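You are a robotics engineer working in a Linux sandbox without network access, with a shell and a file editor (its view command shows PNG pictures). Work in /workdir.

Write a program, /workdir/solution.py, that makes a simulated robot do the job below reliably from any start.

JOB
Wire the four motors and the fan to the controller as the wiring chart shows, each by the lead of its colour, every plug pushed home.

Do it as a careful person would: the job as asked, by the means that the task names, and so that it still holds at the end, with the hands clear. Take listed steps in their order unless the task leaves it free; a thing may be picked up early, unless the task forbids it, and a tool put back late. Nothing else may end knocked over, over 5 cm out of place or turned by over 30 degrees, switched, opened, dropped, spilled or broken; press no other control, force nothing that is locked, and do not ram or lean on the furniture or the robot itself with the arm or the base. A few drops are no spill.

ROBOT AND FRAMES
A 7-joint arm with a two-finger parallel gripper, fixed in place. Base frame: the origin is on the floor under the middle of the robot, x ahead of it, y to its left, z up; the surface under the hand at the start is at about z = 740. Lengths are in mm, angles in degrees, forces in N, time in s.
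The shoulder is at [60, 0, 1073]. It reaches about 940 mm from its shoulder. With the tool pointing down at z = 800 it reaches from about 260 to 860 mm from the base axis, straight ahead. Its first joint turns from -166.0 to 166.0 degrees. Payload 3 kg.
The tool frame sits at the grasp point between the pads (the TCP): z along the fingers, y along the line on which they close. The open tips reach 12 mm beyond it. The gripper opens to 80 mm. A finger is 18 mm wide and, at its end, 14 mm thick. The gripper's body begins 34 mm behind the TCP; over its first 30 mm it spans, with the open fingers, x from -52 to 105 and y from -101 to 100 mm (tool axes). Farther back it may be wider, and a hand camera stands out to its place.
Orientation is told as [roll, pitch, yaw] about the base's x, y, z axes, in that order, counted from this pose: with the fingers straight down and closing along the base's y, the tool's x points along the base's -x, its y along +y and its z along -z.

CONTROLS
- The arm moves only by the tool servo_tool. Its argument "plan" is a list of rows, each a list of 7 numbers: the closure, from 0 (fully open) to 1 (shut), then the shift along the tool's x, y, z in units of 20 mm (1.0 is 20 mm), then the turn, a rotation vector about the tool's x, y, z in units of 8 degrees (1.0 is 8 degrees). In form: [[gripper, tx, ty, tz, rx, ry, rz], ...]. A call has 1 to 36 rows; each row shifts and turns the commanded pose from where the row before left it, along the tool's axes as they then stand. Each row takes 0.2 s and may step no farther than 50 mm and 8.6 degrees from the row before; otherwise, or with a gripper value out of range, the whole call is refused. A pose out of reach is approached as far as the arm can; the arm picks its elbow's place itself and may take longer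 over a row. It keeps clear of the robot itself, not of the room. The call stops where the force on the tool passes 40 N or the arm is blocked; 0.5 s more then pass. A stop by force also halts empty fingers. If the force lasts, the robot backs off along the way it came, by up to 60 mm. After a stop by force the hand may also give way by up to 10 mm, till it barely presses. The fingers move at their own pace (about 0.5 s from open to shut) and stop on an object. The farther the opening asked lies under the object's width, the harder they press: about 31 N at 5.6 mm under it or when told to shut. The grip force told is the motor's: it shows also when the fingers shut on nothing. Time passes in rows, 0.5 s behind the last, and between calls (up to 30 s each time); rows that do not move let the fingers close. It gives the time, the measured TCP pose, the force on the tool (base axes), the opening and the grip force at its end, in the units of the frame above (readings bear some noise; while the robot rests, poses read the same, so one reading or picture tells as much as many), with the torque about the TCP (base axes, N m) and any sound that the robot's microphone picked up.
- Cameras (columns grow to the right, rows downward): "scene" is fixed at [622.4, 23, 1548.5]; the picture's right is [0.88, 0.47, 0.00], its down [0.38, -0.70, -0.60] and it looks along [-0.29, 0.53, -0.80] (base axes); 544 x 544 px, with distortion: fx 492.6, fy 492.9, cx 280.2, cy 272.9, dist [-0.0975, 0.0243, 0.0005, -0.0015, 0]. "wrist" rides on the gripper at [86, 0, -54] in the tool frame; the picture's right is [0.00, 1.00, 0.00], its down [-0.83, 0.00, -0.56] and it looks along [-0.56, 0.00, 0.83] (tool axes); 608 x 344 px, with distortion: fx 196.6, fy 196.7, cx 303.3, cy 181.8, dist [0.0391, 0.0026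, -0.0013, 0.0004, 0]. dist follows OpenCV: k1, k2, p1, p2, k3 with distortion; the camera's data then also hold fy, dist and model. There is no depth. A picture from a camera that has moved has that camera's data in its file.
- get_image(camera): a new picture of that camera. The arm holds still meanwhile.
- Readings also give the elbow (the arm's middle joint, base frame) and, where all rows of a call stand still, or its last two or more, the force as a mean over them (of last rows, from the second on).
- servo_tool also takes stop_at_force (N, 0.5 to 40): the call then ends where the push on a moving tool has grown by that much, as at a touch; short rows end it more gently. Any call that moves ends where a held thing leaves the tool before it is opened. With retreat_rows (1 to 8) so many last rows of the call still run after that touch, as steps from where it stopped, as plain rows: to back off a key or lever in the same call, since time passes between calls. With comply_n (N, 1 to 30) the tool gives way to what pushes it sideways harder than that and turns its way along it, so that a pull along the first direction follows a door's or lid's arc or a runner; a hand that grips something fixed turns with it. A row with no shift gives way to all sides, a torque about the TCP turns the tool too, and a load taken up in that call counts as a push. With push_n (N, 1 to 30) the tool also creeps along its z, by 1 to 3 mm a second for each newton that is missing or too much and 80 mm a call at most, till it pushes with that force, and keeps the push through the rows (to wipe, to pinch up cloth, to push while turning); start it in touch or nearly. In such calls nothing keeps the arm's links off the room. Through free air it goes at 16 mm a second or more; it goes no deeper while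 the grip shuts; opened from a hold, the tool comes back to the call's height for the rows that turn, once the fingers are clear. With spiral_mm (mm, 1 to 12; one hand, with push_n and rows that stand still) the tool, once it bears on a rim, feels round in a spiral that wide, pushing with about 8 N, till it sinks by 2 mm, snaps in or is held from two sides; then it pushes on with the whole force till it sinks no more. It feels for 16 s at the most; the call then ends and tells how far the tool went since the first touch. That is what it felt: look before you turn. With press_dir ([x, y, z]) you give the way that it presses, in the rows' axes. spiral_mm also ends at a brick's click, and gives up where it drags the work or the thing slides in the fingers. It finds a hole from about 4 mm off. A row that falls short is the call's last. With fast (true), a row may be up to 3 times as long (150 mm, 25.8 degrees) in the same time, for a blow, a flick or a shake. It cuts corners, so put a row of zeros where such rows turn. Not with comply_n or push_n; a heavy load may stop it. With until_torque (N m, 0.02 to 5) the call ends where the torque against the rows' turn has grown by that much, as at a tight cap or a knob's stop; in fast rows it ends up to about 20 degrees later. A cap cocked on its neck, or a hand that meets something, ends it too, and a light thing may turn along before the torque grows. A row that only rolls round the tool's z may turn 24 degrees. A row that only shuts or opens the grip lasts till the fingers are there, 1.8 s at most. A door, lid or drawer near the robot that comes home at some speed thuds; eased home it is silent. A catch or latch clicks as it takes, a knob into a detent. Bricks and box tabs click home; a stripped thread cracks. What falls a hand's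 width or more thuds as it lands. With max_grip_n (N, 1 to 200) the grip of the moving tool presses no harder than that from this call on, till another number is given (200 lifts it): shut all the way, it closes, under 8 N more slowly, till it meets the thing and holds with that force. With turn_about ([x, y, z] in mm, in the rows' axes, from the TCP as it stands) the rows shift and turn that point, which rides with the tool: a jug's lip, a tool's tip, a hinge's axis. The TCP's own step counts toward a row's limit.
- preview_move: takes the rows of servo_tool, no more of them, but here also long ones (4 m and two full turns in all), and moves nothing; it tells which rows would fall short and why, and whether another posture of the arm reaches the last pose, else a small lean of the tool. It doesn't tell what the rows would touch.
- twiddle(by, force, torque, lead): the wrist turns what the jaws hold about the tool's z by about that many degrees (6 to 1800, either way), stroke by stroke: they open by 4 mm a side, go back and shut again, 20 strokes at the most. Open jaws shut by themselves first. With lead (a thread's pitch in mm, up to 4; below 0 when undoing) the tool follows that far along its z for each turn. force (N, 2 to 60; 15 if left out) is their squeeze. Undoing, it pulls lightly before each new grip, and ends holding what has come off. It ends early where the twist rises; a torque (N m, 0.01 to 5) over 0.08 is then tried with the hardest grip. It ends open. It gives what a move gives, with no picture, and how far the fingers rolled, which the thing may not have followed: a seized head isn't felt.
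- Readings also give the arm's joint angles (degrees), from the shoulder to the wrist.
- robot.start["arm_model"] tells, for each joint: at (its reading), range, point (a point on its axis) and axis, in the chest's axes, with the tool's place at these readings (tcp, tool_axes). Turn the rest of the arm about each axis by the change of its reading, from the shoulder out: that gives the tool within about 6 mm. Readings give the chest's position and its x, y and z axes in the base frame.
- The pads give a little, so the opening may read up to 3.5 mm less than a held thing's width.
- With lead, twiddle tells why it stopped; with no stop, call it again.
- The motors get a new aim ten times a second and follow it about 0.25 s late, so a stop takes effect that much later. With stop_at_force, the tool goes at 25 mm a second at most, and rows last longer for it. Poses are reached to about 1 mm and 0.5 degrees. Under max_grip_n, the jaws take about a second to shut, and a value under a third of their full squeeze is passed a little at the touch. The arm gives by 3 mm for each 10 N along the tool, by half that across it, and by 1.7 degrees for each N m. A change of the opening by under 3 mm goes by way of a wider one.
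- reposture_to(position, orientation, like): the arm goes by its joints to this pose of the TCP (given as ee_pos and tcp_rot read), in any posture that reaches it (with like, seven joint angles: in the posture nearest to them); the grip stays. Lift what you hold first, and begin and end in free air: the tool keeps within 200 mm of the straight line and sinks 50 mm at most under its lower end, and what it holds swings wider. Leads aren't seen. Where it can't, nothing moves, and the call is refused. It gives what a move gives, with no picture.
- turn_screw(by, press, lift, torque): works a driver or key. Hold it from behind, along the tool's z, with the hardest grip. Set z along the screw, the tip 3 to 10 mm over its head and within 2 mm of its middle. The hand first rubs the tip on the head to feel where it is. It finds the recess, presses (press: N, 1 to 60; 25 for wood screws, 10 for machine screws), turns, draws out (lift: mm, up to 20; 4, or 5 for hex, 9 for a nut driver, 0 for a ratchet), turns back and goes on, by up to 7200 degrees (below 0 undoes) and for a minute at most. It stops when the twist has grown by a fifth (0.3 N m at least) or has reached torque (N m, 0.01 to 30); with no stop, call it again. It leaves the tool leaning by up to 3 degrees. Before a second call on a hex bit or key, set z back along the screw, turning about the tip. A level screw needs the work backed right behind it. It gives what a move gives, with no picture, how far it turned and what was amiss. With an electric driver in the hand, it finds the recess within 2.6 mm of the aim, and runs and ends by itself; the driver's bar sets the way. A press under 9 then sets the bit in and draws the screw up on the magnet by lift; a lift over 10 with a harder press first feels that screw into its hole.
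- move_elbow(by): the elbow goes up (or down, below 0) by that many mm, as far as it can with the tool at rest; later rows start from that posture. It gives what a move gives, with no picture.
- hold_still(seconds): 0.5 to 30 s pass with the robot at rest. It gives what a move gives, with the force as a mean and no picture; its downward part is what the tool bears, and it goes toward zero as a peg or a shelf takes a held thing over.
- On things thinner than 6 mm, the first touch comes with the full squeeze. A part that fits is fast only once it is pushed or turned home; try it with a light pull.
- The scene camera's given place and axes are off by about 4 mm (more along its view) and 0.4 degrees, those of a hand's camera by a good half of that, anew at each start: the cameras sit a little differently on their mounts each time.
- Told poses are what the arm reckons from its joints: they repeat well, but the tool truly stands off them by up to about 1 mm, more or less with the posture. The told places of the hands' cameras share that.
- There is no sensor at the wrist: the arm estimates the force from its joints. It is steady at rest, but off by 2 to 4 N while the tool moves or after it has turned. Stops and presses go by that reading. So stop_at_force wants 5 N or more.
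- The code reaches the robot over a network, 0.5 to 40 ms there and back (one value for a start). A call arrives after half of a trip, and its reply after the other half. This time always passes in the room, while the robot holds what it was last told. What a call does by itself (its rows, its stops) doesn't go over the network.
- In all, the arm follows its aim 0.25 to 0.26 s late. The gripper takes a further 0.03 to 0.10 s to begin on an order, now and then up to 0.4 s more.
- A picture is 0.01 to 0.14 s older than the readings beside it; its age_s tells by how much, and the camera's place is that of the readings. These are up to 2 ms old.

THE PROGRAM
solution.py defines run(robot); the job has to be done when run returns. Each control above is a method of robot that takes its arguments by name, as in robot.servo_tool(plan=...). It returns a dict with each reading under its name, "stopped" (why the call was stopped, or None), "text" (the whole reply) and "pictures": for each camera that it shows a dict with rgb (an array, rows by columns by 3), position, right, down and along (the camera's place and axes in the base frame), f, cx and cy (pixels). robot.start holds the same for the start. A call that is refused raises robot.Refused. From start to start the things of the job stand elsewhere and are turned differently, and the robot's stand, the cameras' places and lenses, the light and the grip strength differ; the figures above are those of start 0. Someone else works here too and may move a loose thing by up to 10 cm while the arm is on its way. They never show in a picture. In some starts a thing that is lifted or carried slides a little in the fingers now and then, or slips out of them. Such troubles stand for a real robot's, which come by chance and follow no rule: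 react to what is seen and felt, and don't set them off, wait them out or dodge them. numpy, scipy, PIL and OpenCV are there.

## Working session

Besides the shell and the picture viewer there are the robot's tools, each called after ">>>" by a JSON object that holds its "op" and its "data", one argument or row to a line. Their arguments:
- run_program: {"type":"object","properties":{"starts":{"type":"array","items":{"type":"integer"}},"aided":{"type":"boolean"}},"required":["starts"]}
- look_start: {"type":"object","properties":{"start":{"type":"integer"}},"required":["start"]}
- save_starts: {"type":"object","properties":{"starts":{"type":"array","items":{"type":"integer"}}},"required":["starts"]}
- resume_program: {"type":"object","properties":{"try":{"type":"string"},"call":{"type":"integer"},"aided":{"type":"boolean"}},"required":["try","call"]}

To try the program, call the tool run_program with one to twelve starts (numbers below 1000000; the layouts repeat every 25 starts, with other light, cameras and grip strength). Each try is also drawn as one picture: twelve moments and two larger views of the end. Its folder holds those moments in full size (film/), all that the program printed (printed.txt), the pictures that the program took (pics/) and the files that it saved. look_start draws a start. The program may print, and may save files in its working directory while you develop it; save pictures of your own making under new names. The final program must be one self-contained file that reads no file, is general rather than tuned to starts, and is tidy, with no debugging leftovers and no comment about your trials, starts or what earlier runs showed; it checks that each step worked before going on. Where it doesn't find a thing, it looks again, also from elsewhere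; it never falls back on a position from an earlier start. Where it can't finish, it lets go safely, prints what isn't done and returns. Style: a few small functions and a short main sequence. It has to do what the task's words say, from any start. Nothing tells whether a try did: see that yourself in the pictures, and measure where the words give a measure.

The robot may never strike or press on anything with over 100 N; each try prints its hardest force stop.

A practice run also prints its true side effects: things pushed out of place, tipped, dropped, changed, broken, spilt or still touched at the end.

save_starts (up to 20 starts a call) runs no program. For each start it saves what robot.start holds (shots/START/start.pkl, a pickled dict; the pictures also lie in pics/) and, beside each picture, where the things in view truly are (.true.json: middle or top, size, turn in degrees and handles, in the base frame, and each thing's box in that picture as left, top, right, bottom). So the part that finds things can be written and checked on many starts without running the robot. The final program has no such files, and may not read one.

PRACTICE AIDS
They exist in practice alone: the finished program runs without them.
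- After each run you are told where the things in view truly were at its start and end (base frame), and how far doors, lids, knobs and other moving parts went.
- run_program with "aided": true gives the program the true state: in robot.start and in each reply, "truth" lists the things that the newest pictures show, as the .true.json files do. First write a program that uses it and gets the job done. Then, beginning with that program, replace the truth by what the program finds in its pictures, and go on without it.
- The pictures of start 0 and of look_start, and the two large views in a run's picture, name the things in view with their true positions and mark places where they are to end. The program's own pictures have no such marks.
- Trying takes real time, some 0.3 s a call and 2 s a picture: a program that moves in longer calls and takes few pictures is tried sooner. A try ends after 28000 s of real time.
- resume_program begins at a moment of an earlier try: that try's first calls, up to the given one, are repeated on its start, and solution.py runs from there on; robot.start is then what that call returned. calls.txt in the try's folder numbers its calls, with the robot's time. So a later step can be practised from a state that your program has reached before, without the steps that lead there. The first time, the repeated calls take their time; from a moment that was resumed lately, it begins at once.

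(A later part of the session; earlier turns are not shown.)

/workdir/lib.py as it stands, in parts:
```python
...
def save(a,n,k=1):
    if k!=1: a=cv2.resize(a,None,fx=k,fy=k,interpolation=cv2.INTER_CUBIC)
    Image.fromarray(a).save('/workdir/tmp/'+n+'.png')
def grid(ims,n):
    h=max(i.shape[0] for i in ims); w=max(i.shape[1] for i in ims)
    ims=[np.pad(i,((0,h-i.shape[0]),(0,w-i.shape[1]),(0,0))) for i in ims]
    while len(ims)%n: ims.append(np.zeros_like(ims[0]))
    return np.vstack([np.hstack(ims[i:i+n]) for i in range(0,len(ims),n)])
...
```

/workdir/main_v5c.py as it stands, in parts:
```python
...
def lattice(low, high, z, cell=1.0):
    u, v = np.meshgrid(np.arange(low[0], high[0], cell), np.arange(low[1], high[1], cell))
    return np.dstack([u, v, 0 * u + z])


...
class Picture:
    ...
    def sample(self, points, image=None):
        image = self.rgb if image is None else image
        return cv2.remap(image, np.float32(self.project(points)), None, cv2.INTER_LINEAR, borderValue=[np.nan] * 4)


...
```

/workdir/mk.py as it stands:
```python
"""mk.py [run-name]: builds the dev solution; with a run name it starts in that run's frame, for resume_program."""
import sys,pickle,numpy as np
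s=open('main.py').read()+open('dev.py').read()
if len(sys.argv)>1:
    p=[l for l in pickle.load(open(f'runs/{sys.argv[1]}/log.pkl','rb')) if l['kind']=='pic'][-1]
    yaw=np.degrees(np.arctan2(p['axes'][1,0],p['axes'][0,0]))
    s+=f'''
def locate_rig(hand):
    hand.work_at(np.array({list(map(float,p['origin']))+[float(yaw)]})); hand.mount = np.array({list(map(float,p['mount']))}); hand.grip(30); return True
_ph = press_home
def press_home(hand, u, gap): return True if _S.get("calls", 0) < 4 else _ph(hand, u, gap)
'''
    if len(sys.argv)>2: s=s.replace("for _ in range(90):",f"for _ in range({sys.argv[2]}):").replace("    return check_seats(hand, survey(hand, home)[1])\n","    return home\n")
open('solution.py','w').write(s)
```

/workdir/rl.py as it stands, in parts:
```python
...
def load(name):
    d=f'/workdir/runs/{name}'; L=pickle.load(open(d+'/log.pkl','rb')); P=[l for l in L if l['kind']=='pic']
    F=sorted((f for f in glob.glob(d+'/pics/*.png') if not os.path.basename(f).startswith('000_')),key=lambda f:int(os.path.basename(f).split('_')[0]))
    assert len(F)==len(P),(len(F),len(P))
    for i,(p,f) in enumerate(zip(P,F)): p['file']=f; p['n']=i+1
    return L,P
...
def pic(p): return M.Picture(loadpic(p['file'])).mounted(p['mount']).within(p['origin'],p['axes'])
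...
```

>>> {"op": "resume_program", "data": {
  "try": "015_start131",
  "call": 457,
  "aided": true
}}

```text
start 131: the program ran to its end; ended at 1056 s after 268 calls; force stops 0; side effects: none; picture: runs/021_start131/film.png
truly, at the start (base frame, mm): red lead middle [187.0, 562.0, 743.0]; red plug middle [244.0, 658.0, 745.0], turned -43.0 degrees; red plug middle [279.0, 626.0, 745.0], turned -43.0 degrees; yellow lead middle [14.0, 536.0, 743.0]; yellow plug middle [69.0, 634.0, 745.0], turned -42.0 degrees; yellow plug middle [105.0, 602.0, 745.0], turned -42.0 degrees; blue lead middle [236.0, 501.0, 743.0]; blue plug middle [321.0, 574.0, 745.0], turned -62.0 degrees; blue plug middle [343.0, 532.0, 745.0], turned -62.0 degrees; green lead middle [430.0, 315.0, 744.0]; green plug middle [503.0, 401.0, 746.0], turned -48.0 degrees; green plug middle [529.0, 364.0, 745.0], turned -55.0 degrees; white lead middle [389.0, 334.0, 745.0]; white plug middle [318.0, 429.0, 745.0], turned 20.0 degrees; white plug middle [437.0, 450.0, 745.0], turned -14.0 degrees; wiring chart middle [479.0, 770.0, 873.0], turned -58.0 degrees
truly, at the end (base frame, mm): red lead middle [217.0, 602.0, 759.0]; red plug middle [168.0, 756.0, 776.0], turned -45.0 degrees; red plug middle [370.0, 554.0, 776.0], turned -45.0 degrees; yellow lead middle [191.0, 586.0, 759.0]; yellow plug middle [217.0, 708.0, 776.0], turned -45.0 degrees; yellow plug middle [314.0, 611.0, 776.0], turned -45.0 degrees; blue lead middle [228.0, 547.0, 760.0]; blue plug middle [265.0, 660.0, 776.0], turned -45.0 degrees; blue plug middle [342.0, 582.0, 776.0], turned -45.0 degrees; green lead middle [380.0, 405.0, 768.0]; green plug middle [427.0, 498.0, 776.0], turned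 -45.0 degrees; green plug middle [471.0, 454.0, 776.0], turned -45.0 degrees; white lead middle [381.0, 414.0, 771.0]; white plug middle [398.0, 526.0, 776.0], turned -45.0 degrees; white plug middle [519.0, 405.0, 776.0], turned -45.0 degrees; wiring chart middle [479.0, 770.0, 873.0], turned -58.0 degrees
wgggG!wwWW[10] cpu 115
```

```bash
cd /workdir && cut -c1-230 runs/021_start131/steps.txt; python mk.py 013_start106 12
```

```text
c17 p4 w>40 97,-109,13 h20 s0.69 err 1,-1,4/-89 t96/21 G0.1(k0 l6 o31) take 10.0 dz0.0 open1.5 STOP(touch@-16,-109,19) down -15,-109,15 --
c39 p11 g>80 62,-147,6 h0 s0.74 err 1,1,-0/7 t94/14 G2.7(k80 l6 o22) L100 G2.7(k70 l6 o22) L100 take 2.9 dz-1.3 STOP(touch@196,-152,16) down 195,-153,14 --
c57 p18 g>80 102,-143,6 h10 s0.86 err 1,-0,1/2 G4.2(k-40 l6 o31) G4.2(k-40 l6 o31) STOP(touch@100,-144,22) take None dz9.1 --
c79 p25 g>80 101,-143,6 h10 s0.86 err 0,0,-1/3 t97/16 G3.5(k40 l6 o22) L89 spot2.8 G3.5(k40 l6 o22) L89 spot2.8 take 2.2 dz0.6 down 224,-110,14 --
c100 p32 g>80 128,-129,6 h0 s0.85 err 0,2,-1/-1 t95/15 G4.9(k-10 l6 o37) G4.9(k-10 l6 o37) take 15.1 dz-0.4 push(snap 80,-16,41) OK
c122 p39 w>210 GONE{-80, 142} MISS2 32,-110,18 h-30 s0.54 err 1,2,6/-90 t70/29 G0.1(k0 l6 o31) take 10.0 dz-0.5 open1.1 STOP(touch@145,-184,25) down 144,-184,15 --
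c152 p43 w>210 push(no 142,-18,43) push(no -80,-21,44) MISS0 144,-189,9 h-60 s0.73 err 0,0,1/0 t90/16 G0.1(k0 l6 o31) take 17.6 dz0.1 down 192,-206,14 --
c173 p50 w>40 -139,-179,9 h40 s0.84 err 1,1,-1/-4 t87/14 G3.7(k-20 l6 o26) G3.8(k-20 l6 o26) take 15.3 dz1.4 push(snap 40,-25,45) OK
c188 p54 w>210 170,-205,6 h-80 s0.82 err -0,1,1/4 G0.1(k0 l6 o31) take 15.1 dz-0.7 push(snap 210,-18,43) OK
check 
```

>>> {"op": "resume_program", "data": {
  "try": "013_start106",
  "call": 264,
  "aided": true
}}

```text
start 106: the program ran to its end; ended at 864 s after 250 calls; force stops 0; side effects: none; picture: runs/022_start106/film.png
truly, at the start (base frame, mm): red lead middle [187.0, 562.0, 743.0]; red plug middle [244.0, 658.0, 745.0], turned -43.0 degrees; red plug middle [279.0, 626.0, 745.0], turned -43.0 degrees; yellow lead middle [14.0, 536.0, 743.0]; yellow plug middle [69.0, 634.0, 745.0], turned -42.0 degrees; yellow plug middle [105.0, 602.0, 745.0], turned -42.0 degrees; blue lead middle [236.0, 501.0, 743.0]; blue plug middle [321.0, 574.0, 745.0], turned -62.0 degrees; blue plug middle [343.0, 532.0, 745.0], turned -62.0 degrees; green lead middle [430.0, 315.0, 744.0]; green plug middle [503.0, 401.0, 746.0], turned -48.0 degrees; green plug middle [529.0, 364.0, 745.0], turned -55.0 degrees; white lead middle [389.0, 334.0, 745.0]; white plug middle [318.0, 429.0, 745.0], turned 20.0 degrees; white plug middle [437.0, 450.0, 745.0], turned -14.0 degrees; orange pulley middle [-120.0, 707.0, 748.0], turned -45.0 degrees
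truly, at the end (base frame, mm): red lead middle [217.0, 602.0, 760.0]; red plug middle [169.0, 756.0, 776.0], turned -45.0 degrees; red plug middle [370.0, 554.0, 776.0], turned -45.0 degrees; yellow lead middle [193.0, 585.0, 758.0]; yellow plug middle [217.0, 708.0, 776.0], turned -45.0 degrees; yellow plug middle [314.0, 611.0, 776.0], turned -45.0 degrees; blue lead middle [234.0, 554.0, 762.0]; blue plug middle [342.0, 582.0, 777.0], turned -45.0 degrees; blue plug middle [265.0, 659.0, 776.0], turned -45.0 degrees; green lead middle [242.0, 477.0, 761.0]; green plug middle [117.0, 547.0, 749.0], turned 74.0 degrees; green plug middle [270.0, 445.0, 751.0], turned -171.0 degrees; white lead middle [378.0, 408.0, 763.0]; white plug middle [398.0, 526.0, 776.0], turned -47.0 degrees; white plug middle [519.0, 406.0, 776.0], turned -45.0 degrees; wiring chart middle [479.0, 770.0, 873.0], turned -58.0 degrees
Not done: the green lead is not plugged in at both ends.
ggg?ggggggggg cpu 137
```

```bash
cd /workdir && cut -c1-230 runs/022_start106/steps.txt
```

```text
c17 p4 g>80 245,-102,9 h0 s0.71 err 1,3,-1/86 t79/24 G2.1(k-20 l6 o37) spot6.5 take 10.2 dz-0.6 open0.7 STOP(touch@137,-203,22) down 136,-204,15 --
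c37 p10 g>80 MISS0 146,-197,18 h10 s0.64 err 0,3,-2/34 t86/20 G3.1(k30 l14 o37) spot4.5 take 10.2 dz-0.2 open0.6 STOP(touch@16,-106,20) down 17,-107,16 --
c47 p15 g>142 MISS0 lost 40,-104,6 --skip
c71 p23 g>142 MISS0 lost 40,-104,6 G2.8(k-10 l6 o22) L65 spot3.8 G2.6(k-40 l6 o22) L56 take 3.2 dz-1.1 STOP(touch@122,-121,21) down 121,-121,14 --
c98 p27 g>142 162,-147,24 h-130 s0.62 err 3,-5,9/-33 t53/38 G2.7(k40 l6 o31) take 14.7 dz-0.7 STOP(touch@117,-102,26) down! 118,-102,14 push(no it sank and bears 140,-21,65) STOP(touch@118,-101,16) down 118,-102,14 --
c120 p34 g>80 lost 60,-102,6 G2.9(k40 l6 o22) L38 G2.5(k40 l6 o22) L48 take 1.9 dz0.5 down 143,-124,14 --
c141 p38 g>80 62,-120,18 h90 s0.55 err -3,-3,4/-7 t61/35 G3.0(k-20 l6 o37) take 15.4 dz-0.9 STOP(touch@16,-104,20) down! 16,-103,14 push(no it sank and bears 79,-22,57) STOP(touch@16,-101,21) down 16,-103,14 --
c169 p45 g>80 20,-89,6 h60 s0.63 err 2,2,-4/12 t67/27 G2.4(k-90 l6 o22) L39 G3.9(k-10 l22 o31) take 17.0 dz0.6 push(no it sank and bears 77,-17,48) down -27,-144,16 --
c187 p52 g>142 75,-130,9 h150 s0.71 err 1,0,0/-5 t90/19 G5.2(k-20 l6 o22) L30 spot7.3 G7.8(k20 l6 o37) STOP(touch@72,-124,22) take None dz6.6 --
c207 p59 g>142 70,-43,9 h0 s0.67 err -0,2,-1/-2 t90/20 G3.3(k20 l6 o22) L33 spot4.0 G3.2(k20 l6 o22) L33 spot4.6 take 0.0 dz-1.0 down 156,-101,14 --
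c230 p66 g>80 63,-122,6 h140 s0.74 err 0,3,-2/-4 t90/16 G7.8(k30 l6 o14) L28 G7.2(k10 l6 o31) STOP(touch@63,-119,16) take 15.0 dz2.5 STOP(touch@14,-146,16) down 15,-146,14 --
c248 p71 g>80 MISS0 7,-144,13 h110 s0.76 err 1,-0,3/-2 t90/19 G0.1(k0 l6 o31) take 9.9 dz-0.0 open2.6 STOP(touch@-218,-218,19) down -218,-218,15 --
```

```bash
cd /workdir && ls runs | tail -3 && cp main.py main_v5c.py && cat >> rl.py <<'E'
def resumed(name,low=(-320,-320),high=(350,30),cell=1.8,cols=4):
    d='runs/'+name; L=pickle.load(open(d+'/log.pkl','rb')); P=[l for l in L if l['kind']=='pic']
    F=sorted(glob.glob(d+'/pics/*.png'),key=lambda f:int(os.path.basename(f).split('_')[0]))[-len(P):]
    ims=[]
    for p,f in zip(P,F):
        p['file']=f
        if 'survey' in p['tag'] and p['reading']['ee_pos'][2]>960: ims.append(np.uint8(np.nan_to_num(pic(p).sample(M.lattice(low,high,8,cell))))[::-1])
    save(grid(ims,cols),'a')
E
python -c "
from rl import *
resumed('022_start106',low=(-160,-280),high=(320,20),cell=1.28)"
```

```text
020_start246
021_start131
022_start106
```

View /workdir/tmp/a.png

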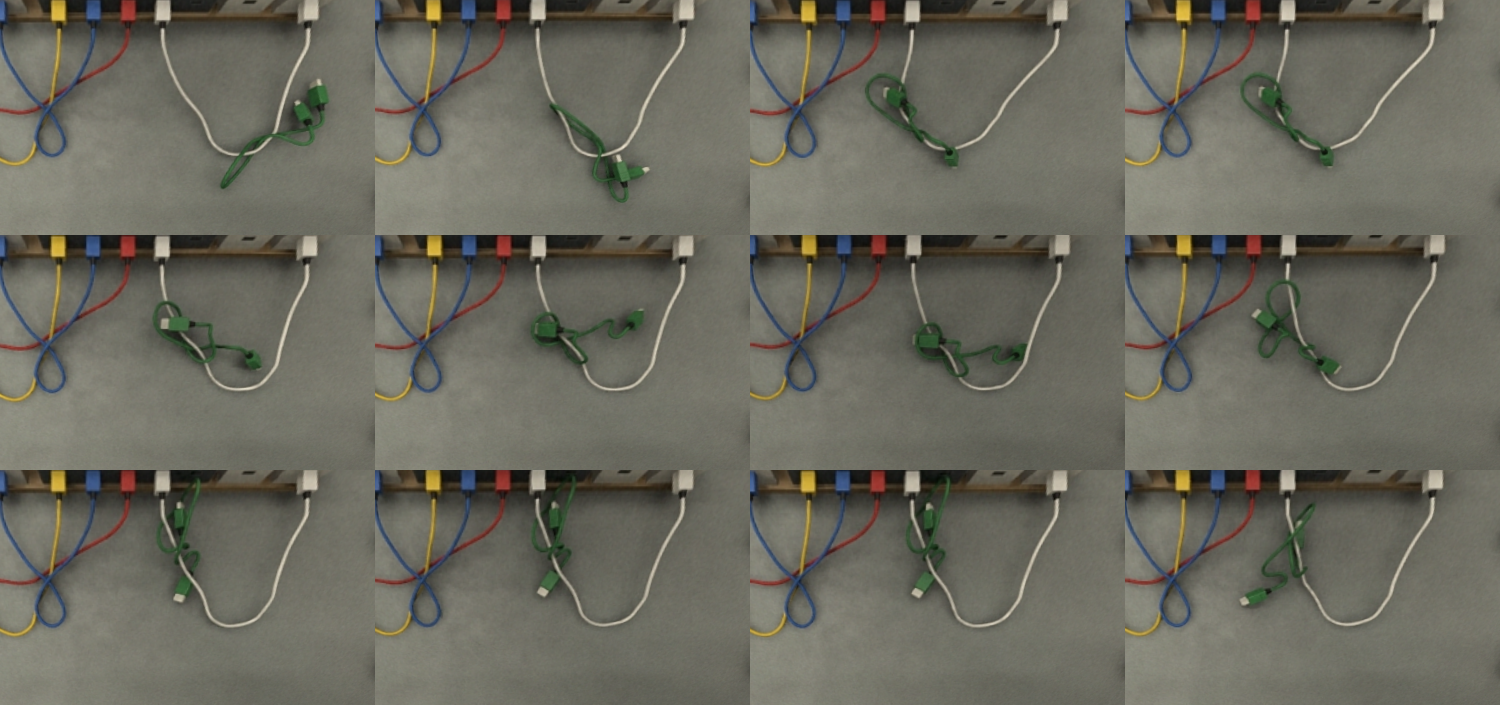

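```bash
cd /workdir && wc main.py dev.py mk.py && cat main.py | sed -n 1,420p
```

```text
  790  5247 40300 main.py
   71   650  4740 dev.py
   14    78   883 mk.py
  875  5975 45923 total
"""Wires the motor test rig: finds the rig and the plugs in pictures and pushes each plug home.

Places are in the rig's frame: u along its front, v into it, z up from the bench, with the
origin under the controller's middle port. A heading of 0 faces the rig.
"""
import itertools
import warnings
from collections import Counter, namedtuple
from functools import lru_cache
from operator import attrgetter

import cv2
import numpy as np
from scipy import ndimage
from scipy.optimize import least_squares
from scipy.spatial.transform import Rotation

# The wiring chart: the u of the two sockets that each lead joins. Wide loops go in before those that lie over them.
WIRING = {"red": (-285, 0), "yellow": (-217, -80), "blue": (-149, -40), "white": (40, 210), "green": (80, 142)}
SOCKETS = {u: colour for colour, both in WIRING.items() for u in both}
PRECEDENCE = {pair: 0.3 for pair in itertools.combinations(WIRING, 2)}
PRECEDENCE.update({("red", "yellow"): 9, ("red", "blue"): 9, ("white", "green"): 1.2})
HOUSINGS = (-285, -217, -149, 142, 210)
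TABLE, SOCKET_Z, HOME_V, SAFE_Z = 740.0, 36.0, -11.0, 105.0
BENCH = np.array([[-520.0, -360.0], [520.0, -8.0]])
TINTS = {"red": (1.6, 0.68, 0.68), "yellow": (1.95, 1.64, 0.54), "blue": (0.64, 0.84, 1.3), "green": (0.51, 0.95, 0.58)}
KINDS = [*TINTS, "white", "black"]
TURNS = range(-180, 180, 10)
LEVELS = np.arange(2, 60, 4)
LEANS = (6, 14, 22, 26)
OVERVIEWS = (((-30, -115, 250), -14), ((-220, -90, 170), -14), ((170, -90, 170), -14), ((-30, -200, 170), -5))
SURE = 5.0
PAD_CORNER = np.array([9.0, 49.5, 9.0])
X, Y, Z = np.eye(3)
DOWN = np.diag([-1.0, 1.0, -1.0])

Plug = namedtuple("Plug", "score colour place heading")
Job = namedtuple("Job", "plug socket twin zones name")
Grasp = namedtuple("Grasp", "cost place heading lean opening")
Spot = namedtuple("Spot", "cost place axes")
by_cost = attrgetter("cost")


# Geometry

def turn(*degrees):
    return Rotation.from_euler("xyz", degrees, degrees=True).as_matrix()


def upright(heading=0.0, lean=0.0):
    """Tool axes with the fingers down, leaning towards the heading, and the camera behind."""
    return turn(0, -lean, 90 + heading) @ DOWN


def ahead(heading):
    return np.array([-np.sin(np.radians(heading)), np.cos(np.radians(heading)), 0.0])


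def lattice(low, high, z, cell=1.0):
    u, v = np.meshgrid(np.arange(low[0], high[0], cell), np.arange(low[1], high[1], cell))
    return np.dstack([u, v, 0 * u + z])


def ramp(value, zero, one):
    return np.clip((value - zero) / (one - zero), 0, 1)


# Pictures

class Picture:
    def __init__(self, data):
        self.rgb = data["rgb"].astype(np.float32)
        self.place = np.array(data["position"], float)
        self.axes = np.array([data["right"], data["down"], data["along"]], float).T
        self.focal = np.array([data["f"], data.get("fy", data["f"])])
        self.centre = np.array([data["cx"], data["cy"]])
        self.dist = np.array(data.get("dist", np.zeros(5)), float)

    def moved(self, place, axes):
        other = object.__new__(Picture)
        other.__dict__ = dict(self.__dict__, place=place, axes=axes)
        return other

    def mounted(self, offset):
        return self.moved(self.place + self.axes @ offset[:3], self.axes @ turn(*offset[3:]))

    def within(self, origin, axes):
        return self.moved((self.place - origin) @ axes, axes.T @ self.axes)

    def project(self, points):
        c = (points - self.place) @ self.axes
        depth = np.maximum(c[..., 2], np.hypot(c[..., 0], c[..., 1]) / 2 + 1e-6)
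        x, y = c[..., 0] / depth, c[..., 1] / depth
        k1, k2, p1, p2, k3 = self.dist
        r = x * x + y * y
        bent = [x * k + 2 * p1 * x * y + p2 * (r + 2 * x * x), y * k + p1 * (r + 2 * y * y) + 2 * p2 * x * y]
        return np.stack(bent, -1) * self.focal + self.centre

    def sample(self, points, image=None):
        image = self.rgb if image is None else image
        return cv2.remap(image, np.float32(self.project(points)), None, cv2.INTER_LINEAR, borderValue=[np.nan] * 4)


class View:
    """A wrist picture without the fingers, its colours told relative to the bench nearby."""

    def __init__(self, pic):
        self.pic, self.rgb = pic, cv2.GaussianBlur(pic.rgb, (0, 0), 0.5)
        self.rgb[int(pic.centre[1] + 0.23 * pic.focal[1]):] = np.nan
        bench = pic.sample(lattice(*BENCH, 0, 5), self.rgb)
        self.bench = np.nanmedian(bench[10:, 40:-40], (0, 1))
        light = (bench / self.bench).mean(-1)
        nearest = ndimage.distance_transform_edt(np.isnan(light), return_distances=False, return_indices=True)
        self.light = ndimage.median_filter(light[tuple(nearest)], 15)

    def kinds(self, points):
        """How much each point looks like each of KINDS, from 0 to 1; NaN where it is out of sight."""
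        light = cv2.remap(self.light, np.float32((points[..., :2] - BENCH[0]) / 5), None, cv2.INTER_LINEAR,
                          borderMode=cv2.BORDER_REPLICATE)
        rgb = self.pic.sample(points, self.rgb) / self.bench / light[..., None]
        grey = rgb.mean(-1)
        chroma = rgb - grey[..., None]
        strength = np.linalg.norm(chroma, axis=-1) + 1e-6
        layers = []
        for colour in TINTS.values():
            tint = np.float32(colour - np.mean(colour))
            share = chroma @ tint / (tint @ tint)
            layers.append(ramp(share, 0.25, 0.6) * ramp(share * np.linalg.norm(tint) / strength, 0.8, 0.9))
        neutral = ramp(strength, 0.3, 0.15)
        return np.stack(layers + [ramp(grey, 1.12, 1.42) * neutral, ramp(grey, 0.75, 0.45) * neutral], -1)


def seen(views, points, merge=np.nanmean):
    with warnings.catch_warnings():
        warnings.simplefilter("ignore")
        return np.float32(np.nan_to_num(merge([view.kinds(points) for view in views], 0)))


# The arm

class Hand:
    def __init__(self, robot):
        self.robot, self.reading = robot, robot.start
        self.origin, self.axes, self.mount = np.zeros(3), np.eye(3), np.zeros(6)
        self.width, self.shoulder = robot.start["opening"], robot.start["chest position"] + 60 * X
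        self.aim = self.pose()

    def pose(self):
        return (self.reading["ee_pos"] - self.origin) @ self.axes, self.axes.T @ turn(*self.reading["tcp_rot"]) @ DOWN

    def work_at(self, rig):
        place, axes = self.origin + self.axes @ self.aim[0], self.axes @ self.aim[1]
        self.origin, self.axes = rig[:3], turn(0, 0, rig[3])
        self.aim = (place - self.origin) @ self.axes, self.axes.T @ axes

    def reaches(self, place, axes):
        fingers = self.axes @ axes[:, 2]
        wrist = self.origin + self.axes @ place - 207 * fingers - self.shoulder
        return np.hypot(np.linalg.norm(np.cross(wrist, fingers)) - 88, wrist @ fingers) < 713

    def leans_for(self, u):
        """The leans of the hand with which the arm reaches this socket."""
        return [lean for lean in LEANS if self.reaches((u, -16, 45), upright(0, lean))] or LEANS[-1:]

    def run(self, rows, **options):
        closure = float(np.clip(1 - self.width / 80, 0, 1))
        self.reading = self.robot.servo_tool(plan=[[closure, *map(float, row)] for row in rows], **options)
        place, axes = self.pose()
        if self.reading["stopped"] or "push_n" in options or np.linalg.norm(place - self.aim[0]) > 4:
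            self.aim = place, axes
        return not self.reading["stopped"]

    def move(self, *poses, step=35, **options):
        """Goes through the poses in straight lines; tells whether nothing stopped it."""
        rows, aims, (last, last_axes) = [], [], self.aim
        for place, axes in poses:
            shift, spin = place - last, Rotation.from_matrix(last_axes.T @ axes).as_rotvec(degrees=True)
            count = int(max(np.linalg.norm(shift) / step, np.linalg.norm(spin) / 8)) + 1
            for _ in range(count):
                rows.append(np.r_[shift @ last_axes / 20, spin / 8] / count)
                last = last + shift / count
                last_axes = last_axes @ Rotation.from_rotvec(spin / count, degrees=True).as_matrix()
                aims.append((last, last_axes))
        for first in range(0, len(rows), 36):
            self.aim = aims[first:first + 36][-1]
            if not self.run(rows[first:first + 36], **options):
                return False
        return True

    def shift(self, by, **options):
        return self.move((self.aim[0] + by, self.aim[1]), **options)

    def travel(self, place, axes):
        """Rises clear of the rig, then goes to the pose."""
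        here, here_axes = self.aim
        rise = [(np.r_[here[:2], SAFE_Z], here_axes)] * int(here[2] < SAFE_Z - 5)
        return self.move(*rise, (np.array(place, float), axes), step=45)

    def grip(self, width):
        self.width = width
        self.run([np.zeros(6)])
        return self.reading["opening"]

    def picture(self, camera="wrist"):
        return Picture(self.robot.get_image(camera=camera)["pictures"][camera])

    def look(self):
        return self.picture().mounted(self.mount).within(self.origin, self.axes)

    def view_from(self, place, lean):
        self.travel(place, upright(0, lean))
        return View(self.look())


# Finding the rig

def search_rig(pic):
    """Rough place and turn of the rig: white housings beside a dark controller, on a wooden board."""
    cells = np.arange(-1300, 1300, 3.0)
    layers = np.dstack([np.log(pic.sample(lattice((-1300, -1300), (1300, 1300), TABLE + z, 3)) + 15) @ np.float32(mix)
                        for z, mix in ((63, [1 / 3] * 3), (7, [1, 0, -1]))])
    layers = np.where(np.isfinite(layers), layers, np.nanmedian(layers, (0, 1)))
    grid = lattice((-900, 300), (900, 1050), 0, 4)[..., :2]

    def band(image, u, v, width, depth):
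        return np.roll(cv2.blur(image, (width // 4 + 1, depth // 4 + 1)), (-round(v / 4), -round(u / 4)), (0, 1))

    best = (-1.0,)
    for yaw in np.arange(0, 360, 1.5):
        spots = grid @ turn(0, 0, yaw)[:2, :2].T
        top, wood = cv2.split(cv2.remap(layers, np.float32((spots - cells[0]) / 3), None, cv2.INTER_LINEAR))
        dark = band(top, 0, 44, 192, 32)
        white = [band(top, u, 8, 48, 8) for u in HOUSINGS]
        gaps = [band(top, u, 8, 0, 8) for u in (-251, -183, 176)]
        board = [band(wood, u, -6, 176, 4) - band(wood, u, -26, 176, 12) for u in (-220, -40, 140)]
        cues = [(np.min(white[:3], 0) - dark) / 0.7, (np.mean(white[3:], 0) - dark) / 0.7,
                (np.mean(white, 0) - np.mean(gaps, 0)) / 0.8, np.min(board, 0) / 0.25]
        score = np.prod(np.clip(cues, 0, 1), 0)[:, 90:-90]
        row, column = np.unravel_index(score.argmax(), score.shape)
        best = max(best, (score[row, column], *spots[row, column + 90], TABLE, yaw))
    return best[0], np.array(best[1:])


def spot(pic, centre, right, up, size, is_dark, reach):
    """Pixel and match of a flat dark pattern that lies within reach of the centre."""
    cell = 0.25
    a, b = np.meshgrid(*[np.arange(-s - reach, s + reach + cell / 2, cell) for s in size])
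    patch = np.nan_to_num(pic.sample(centre + a[..., None] * right + b[..., None] * up).mean(-1), nan=128)
    n = round(reach / cell)
    pattern = cv2.GaussianBlur(np.float32(~is_dark(a, b)), (0, 0), 2.5)[n:-n, n:-n]
    score = np.nan_to_num(cv2.matchTemplate(patch, pattern, cv2.TM_CCOEFF_NORMED))
    row, column = np.unravel_index(score.argmax(), score.shape)
    return pic.project(centre + cell * ((column - n) * right + (row - n) * up)), score[row, column]


def fit_rig(pics, in_tool, guess):
    """The rig's pose and the wrist camera's offset, from the sockets and the corners of the open pads."""
    state = prior = np.r_[guess, np.zeros(6)]
    spread = np.array([10, 10, 2, 2, 4, 4, 4, 0.25, 0.25, 0.25])

    def socket(state, u):
        return state[:3] + turn(0, 0, state[3]) @ [u, 0, SOCKET_Z]

    def misfit(state):
        errors = [(pic.mounted(state[4:]).project(socket(state, u)) - pixel) / 1.2 for pic, u, pixel in sockets]
        errors += [(in_tool.mounted(state[4:]).project(corner) - pixel) / 0.25 for corner, pixel in pads]
        return np.concatenate(errors + [(state - prior) / spread])

    for reach in (18, 6, 3):
        along, inward, _ = turn(0, 0, state[3]).T
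        sockets, pads = [], []
        for pic, u in itertools.product(pics, HOUSINGS):
            sight = socket(state, u) - pic.place
            if np.linalg.norm(sight) < min(260, sight @ inward / 0.45):
                pixel, score = spot(pic.mounted(state[4:]), socket(state, u), along, Z, (11, 6),
                                    lambda a, b: (abs(a) < 6.7) & (abs(b) < 3), reach)
                sockets += [(pic, u, pixel)] * int(score > 0.85)
        for side in (-1, 1):
            corner = PAD_CORNER * [1, side, 1] - 3 * Z
            pixel, score = spot(in_tool.mounted(state[4:]), corner, side * Y, Z, (4, 6),
                                lambda a, b: (a < 0) & (b < 3), min(reach, 12))
            pads += [(corner, pixel)] * int(score > 0.8)
        state = least_squares(misfit, state, loss="soft_l1").x
    if len({u for _, u, _ in sockets}) >= 4 and len(pads) == 2 and np.median(abs(misfit(state))) < 1:
        return state


def measure_rig(hand, guess):
    """Looks at the sockets from close by and sets the hand's frame to the rig's; tells whether that worked."""
    hand.work_at(guess)
    hand.travel((0, -120, 250), upright())
    pics = []
    for u, v, z, heading, lean in ((190, -60, 100, 0, 5), (110, -90, 110, -25, 10),
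                                   (-160, -90, 110, 25, 10), (-230, -60, 100, 0, 5)):
        hand.move((np.array([u, v, z]), upright(heading, lean)))
        pics.append(hand.picture())
    in_tool = pics[-1].within(hand.reading["ee_pos"], hand.axes @ hand.pose()[1])
    in_tool.rgb = np.max([pic.rgb for pic in pics], 0)
    for u, v in itertools.product((0, -24, 24), (0, -20)):
        state = fit_rig(pics, in_tool, guess + np.r_[hand.axes @ [u, v, 0], 0])
        if state is not None:
            hand.work_at(state[:4])
            hand.mount = state[4:]
            return True
    return False


def locate_rig(hand):
    """Finds the rig in the scene picture, then from close by; tries again with the arm out of the way."""
    hand.width = 80
    place, axes = hand.aim
    for aside in (0, 100, 200):
        if aside:
            hand.travel((place - aside * X - hand.origin) @ hand.axes, hand.axes.T @ axes)
        score, guess = search_rig(hand.picture("scene"))
        if score > 0.02 and measure_rig(hand, guess):
            return True
    return False


# Finding the plugs

def stencil(is_white, heading, half, cell):
    """Weights on the plug's own colour, on white and on black: body, metal nose, black sleeve and cable."""
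    across, along, _ = np.moveaxis(lattice((-32, -32), (33, 33), 0, cell) @ turn(0, 0, heading), -1, 0)

    def patch(back, front, inner, outer):
        area = ramp(np.minimum(along - back, front - along), -1.5, 1.5)
        area = area * ramp(np.minimum(abs(across) - inner, outer - abs(across)), -1.5, 1.5)
        return area / area.sum()

    nose, sleeve = patch(13, 20, -9, half - 3), patch(-20, -14, -9, 2.5)
    own = patch(-13, 11, -9, half) + 0.15 * patch(-31, -23, -9, 2) - 0.2 * sleeve - 0.2 * nose * (not is_white)
    own -= 0.4 * patch(-13, 11, half + 1, half + 7) + 0.3 * patch(-24, -15, 4, half + 3) + 0.3 * patch(22, 28, -9, half)
    return np.ravel([own, 0.3 * nose, 0.3 * sleeve]) / (1.75 if half == 8 else 1.9)


@lru_cache(None)
def stencils(is_white, cell):
    return np.float32([stencil(is_white, heading, half, cell) for heading in TURNS for half in (8, 5.5)])


def find_plugs(views, colour, low, high, heights, cell):
    """Plugs of this colour, flat or on edge, with their middle between low and high; the surest first."""
    found, size = [], 64 // cell + 1
    for z in heights:
        layer = seen(views, lattice(np.add(low, -32), np.add(high, 32), z + 2.5, cell))
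        layer = layer[..., [KINDS.index(colour), -2, -1]]
        windows = np.lib.stride_tricks.sliding_window_view(layer, (size, size), (0, 1))
        thick = ndimage.gaussian_filter(layer[..., 0], 4 / cell)[size // 2:-(size // 2), size // 2:-(size // 2)]
        for row, column in np.argwhere(thick > 0.55):
            scores = stencils(colour == "white", cell) @ windows[row, column].ravel() - 0.003 * (z - heights[0])
            place = np.array([low[0] + column * cell, low[1] + row * cell, z])
            found.append(Plug(scores.max(), colour, place, TURNS[scores.argmax() // 2]))
    plugs = []
    for plug in sorted(found, key=lambda plug: -plug.score):
        if plug.score > 0.5 and all(np.linalg.norm((plug.place - other.place)[:2]) > 13 for other in plugs):
            plugs.append(plug)
    return plugs


def seat(view, u):
    """How far the plug at this socket stands out from home, by its black sleeve; None if no plug shows there."""
    gaps = np.arange(-4, 7, 0.25)

    def strip(back, front, z, half):
        points = lattice((u - half, back), (u + half + 0.1, front), z).reshape(-1, 3) - np.outer(gaps, Y)[:, None]
        return seen([view], points)[..., [KINDS.index(SOCKETS[u]), -1]].mean(1).T

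    step = (strip(-23, -19, 39.5, 1) - strip(-28, -24, 39, 1)).T @ [0.5, -0.5]
    best = step.argmax()
    return gaps[best] if step[best] > 0.4 and gaps[best] < 6.5 and strip(-23, -12, 41.5, 5)[0, best] > 0.6 else None


def look_round(hand, place):
    """Three close views of a place."""
    u, v, _ = place
    return [hand.view_from((u + du, min(v + dv, 10), SAFE_Z), -5) for du, dv in ((-75, -10), (0, 45), (75, -10))]


def inspect(hand, plug):
    """Looks at the plug from close by; gives those views and the plug as they show it, or None."""
    views = look_round(hand, plug.place)
    found = find_plugs(views, plug.colour, plug.place[:2] - 25, plug.place[:2] + 25, [5.5, 9, 13, 18, 24, 31], 1)
    return views, min(found, key=lambda new: np.linalg.norm(new.place - plug.place) - 100 * new.score, default=None)


# Choosing the next plug

def survey(hand, home):
    """Looks over the bench, from several places while a plug is missing: a view, the filled sockets, the loose plugs."""
    views, shown, filled, loose = [], set(), set(), {colour: [] for colour in WIRING}
    for place, lean in OVERVIEWS:
        views.append(hand.view_from(place, lean))
        new = {u for u in SOCKETS if u not in shown and seat(views[-1], u) is not None}
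        shown |= new
        filled |= {u for u in new if u in home or press_home(hand, u, 2)}
        wanted = {colour: len(set(both) - filled) for colour, both in WIRING.items()}
        for colour, count in wanted.items():
            if len(loose[colour]) < count:
                found = find_plugs(views[-1:], colour, (-420, -330), (400, -10), [5.5, 16], 2)
                loose[colour] = max(loose[colour], found, key=len)
            loose[colour] = loose[colour][:count]
        if all(len(loose[colour]) == count for colour, count in wanted.items()):
            break
    return views[0], filled, loose


def trace(view, colour):
    """The points of the bench that a lead covers, and the middle between its sockets if it doesn't show."""
    cells = lattice((-440, -310), (400, -10), 3, 2)
    covered = seen([view], cells)[..., KINDS.index(colour)] > 0.3
    parts = ndimage.label(ndimage.binary_dilation(covered, iterations=6))[0] * covered
    if not covered.any():
        return np.array([[np.mean(WIRING[colour]), -100]])
    return cells[parts == np.bincount(parts[covered]).argmax()][:, :2]


def loop(colour):
```

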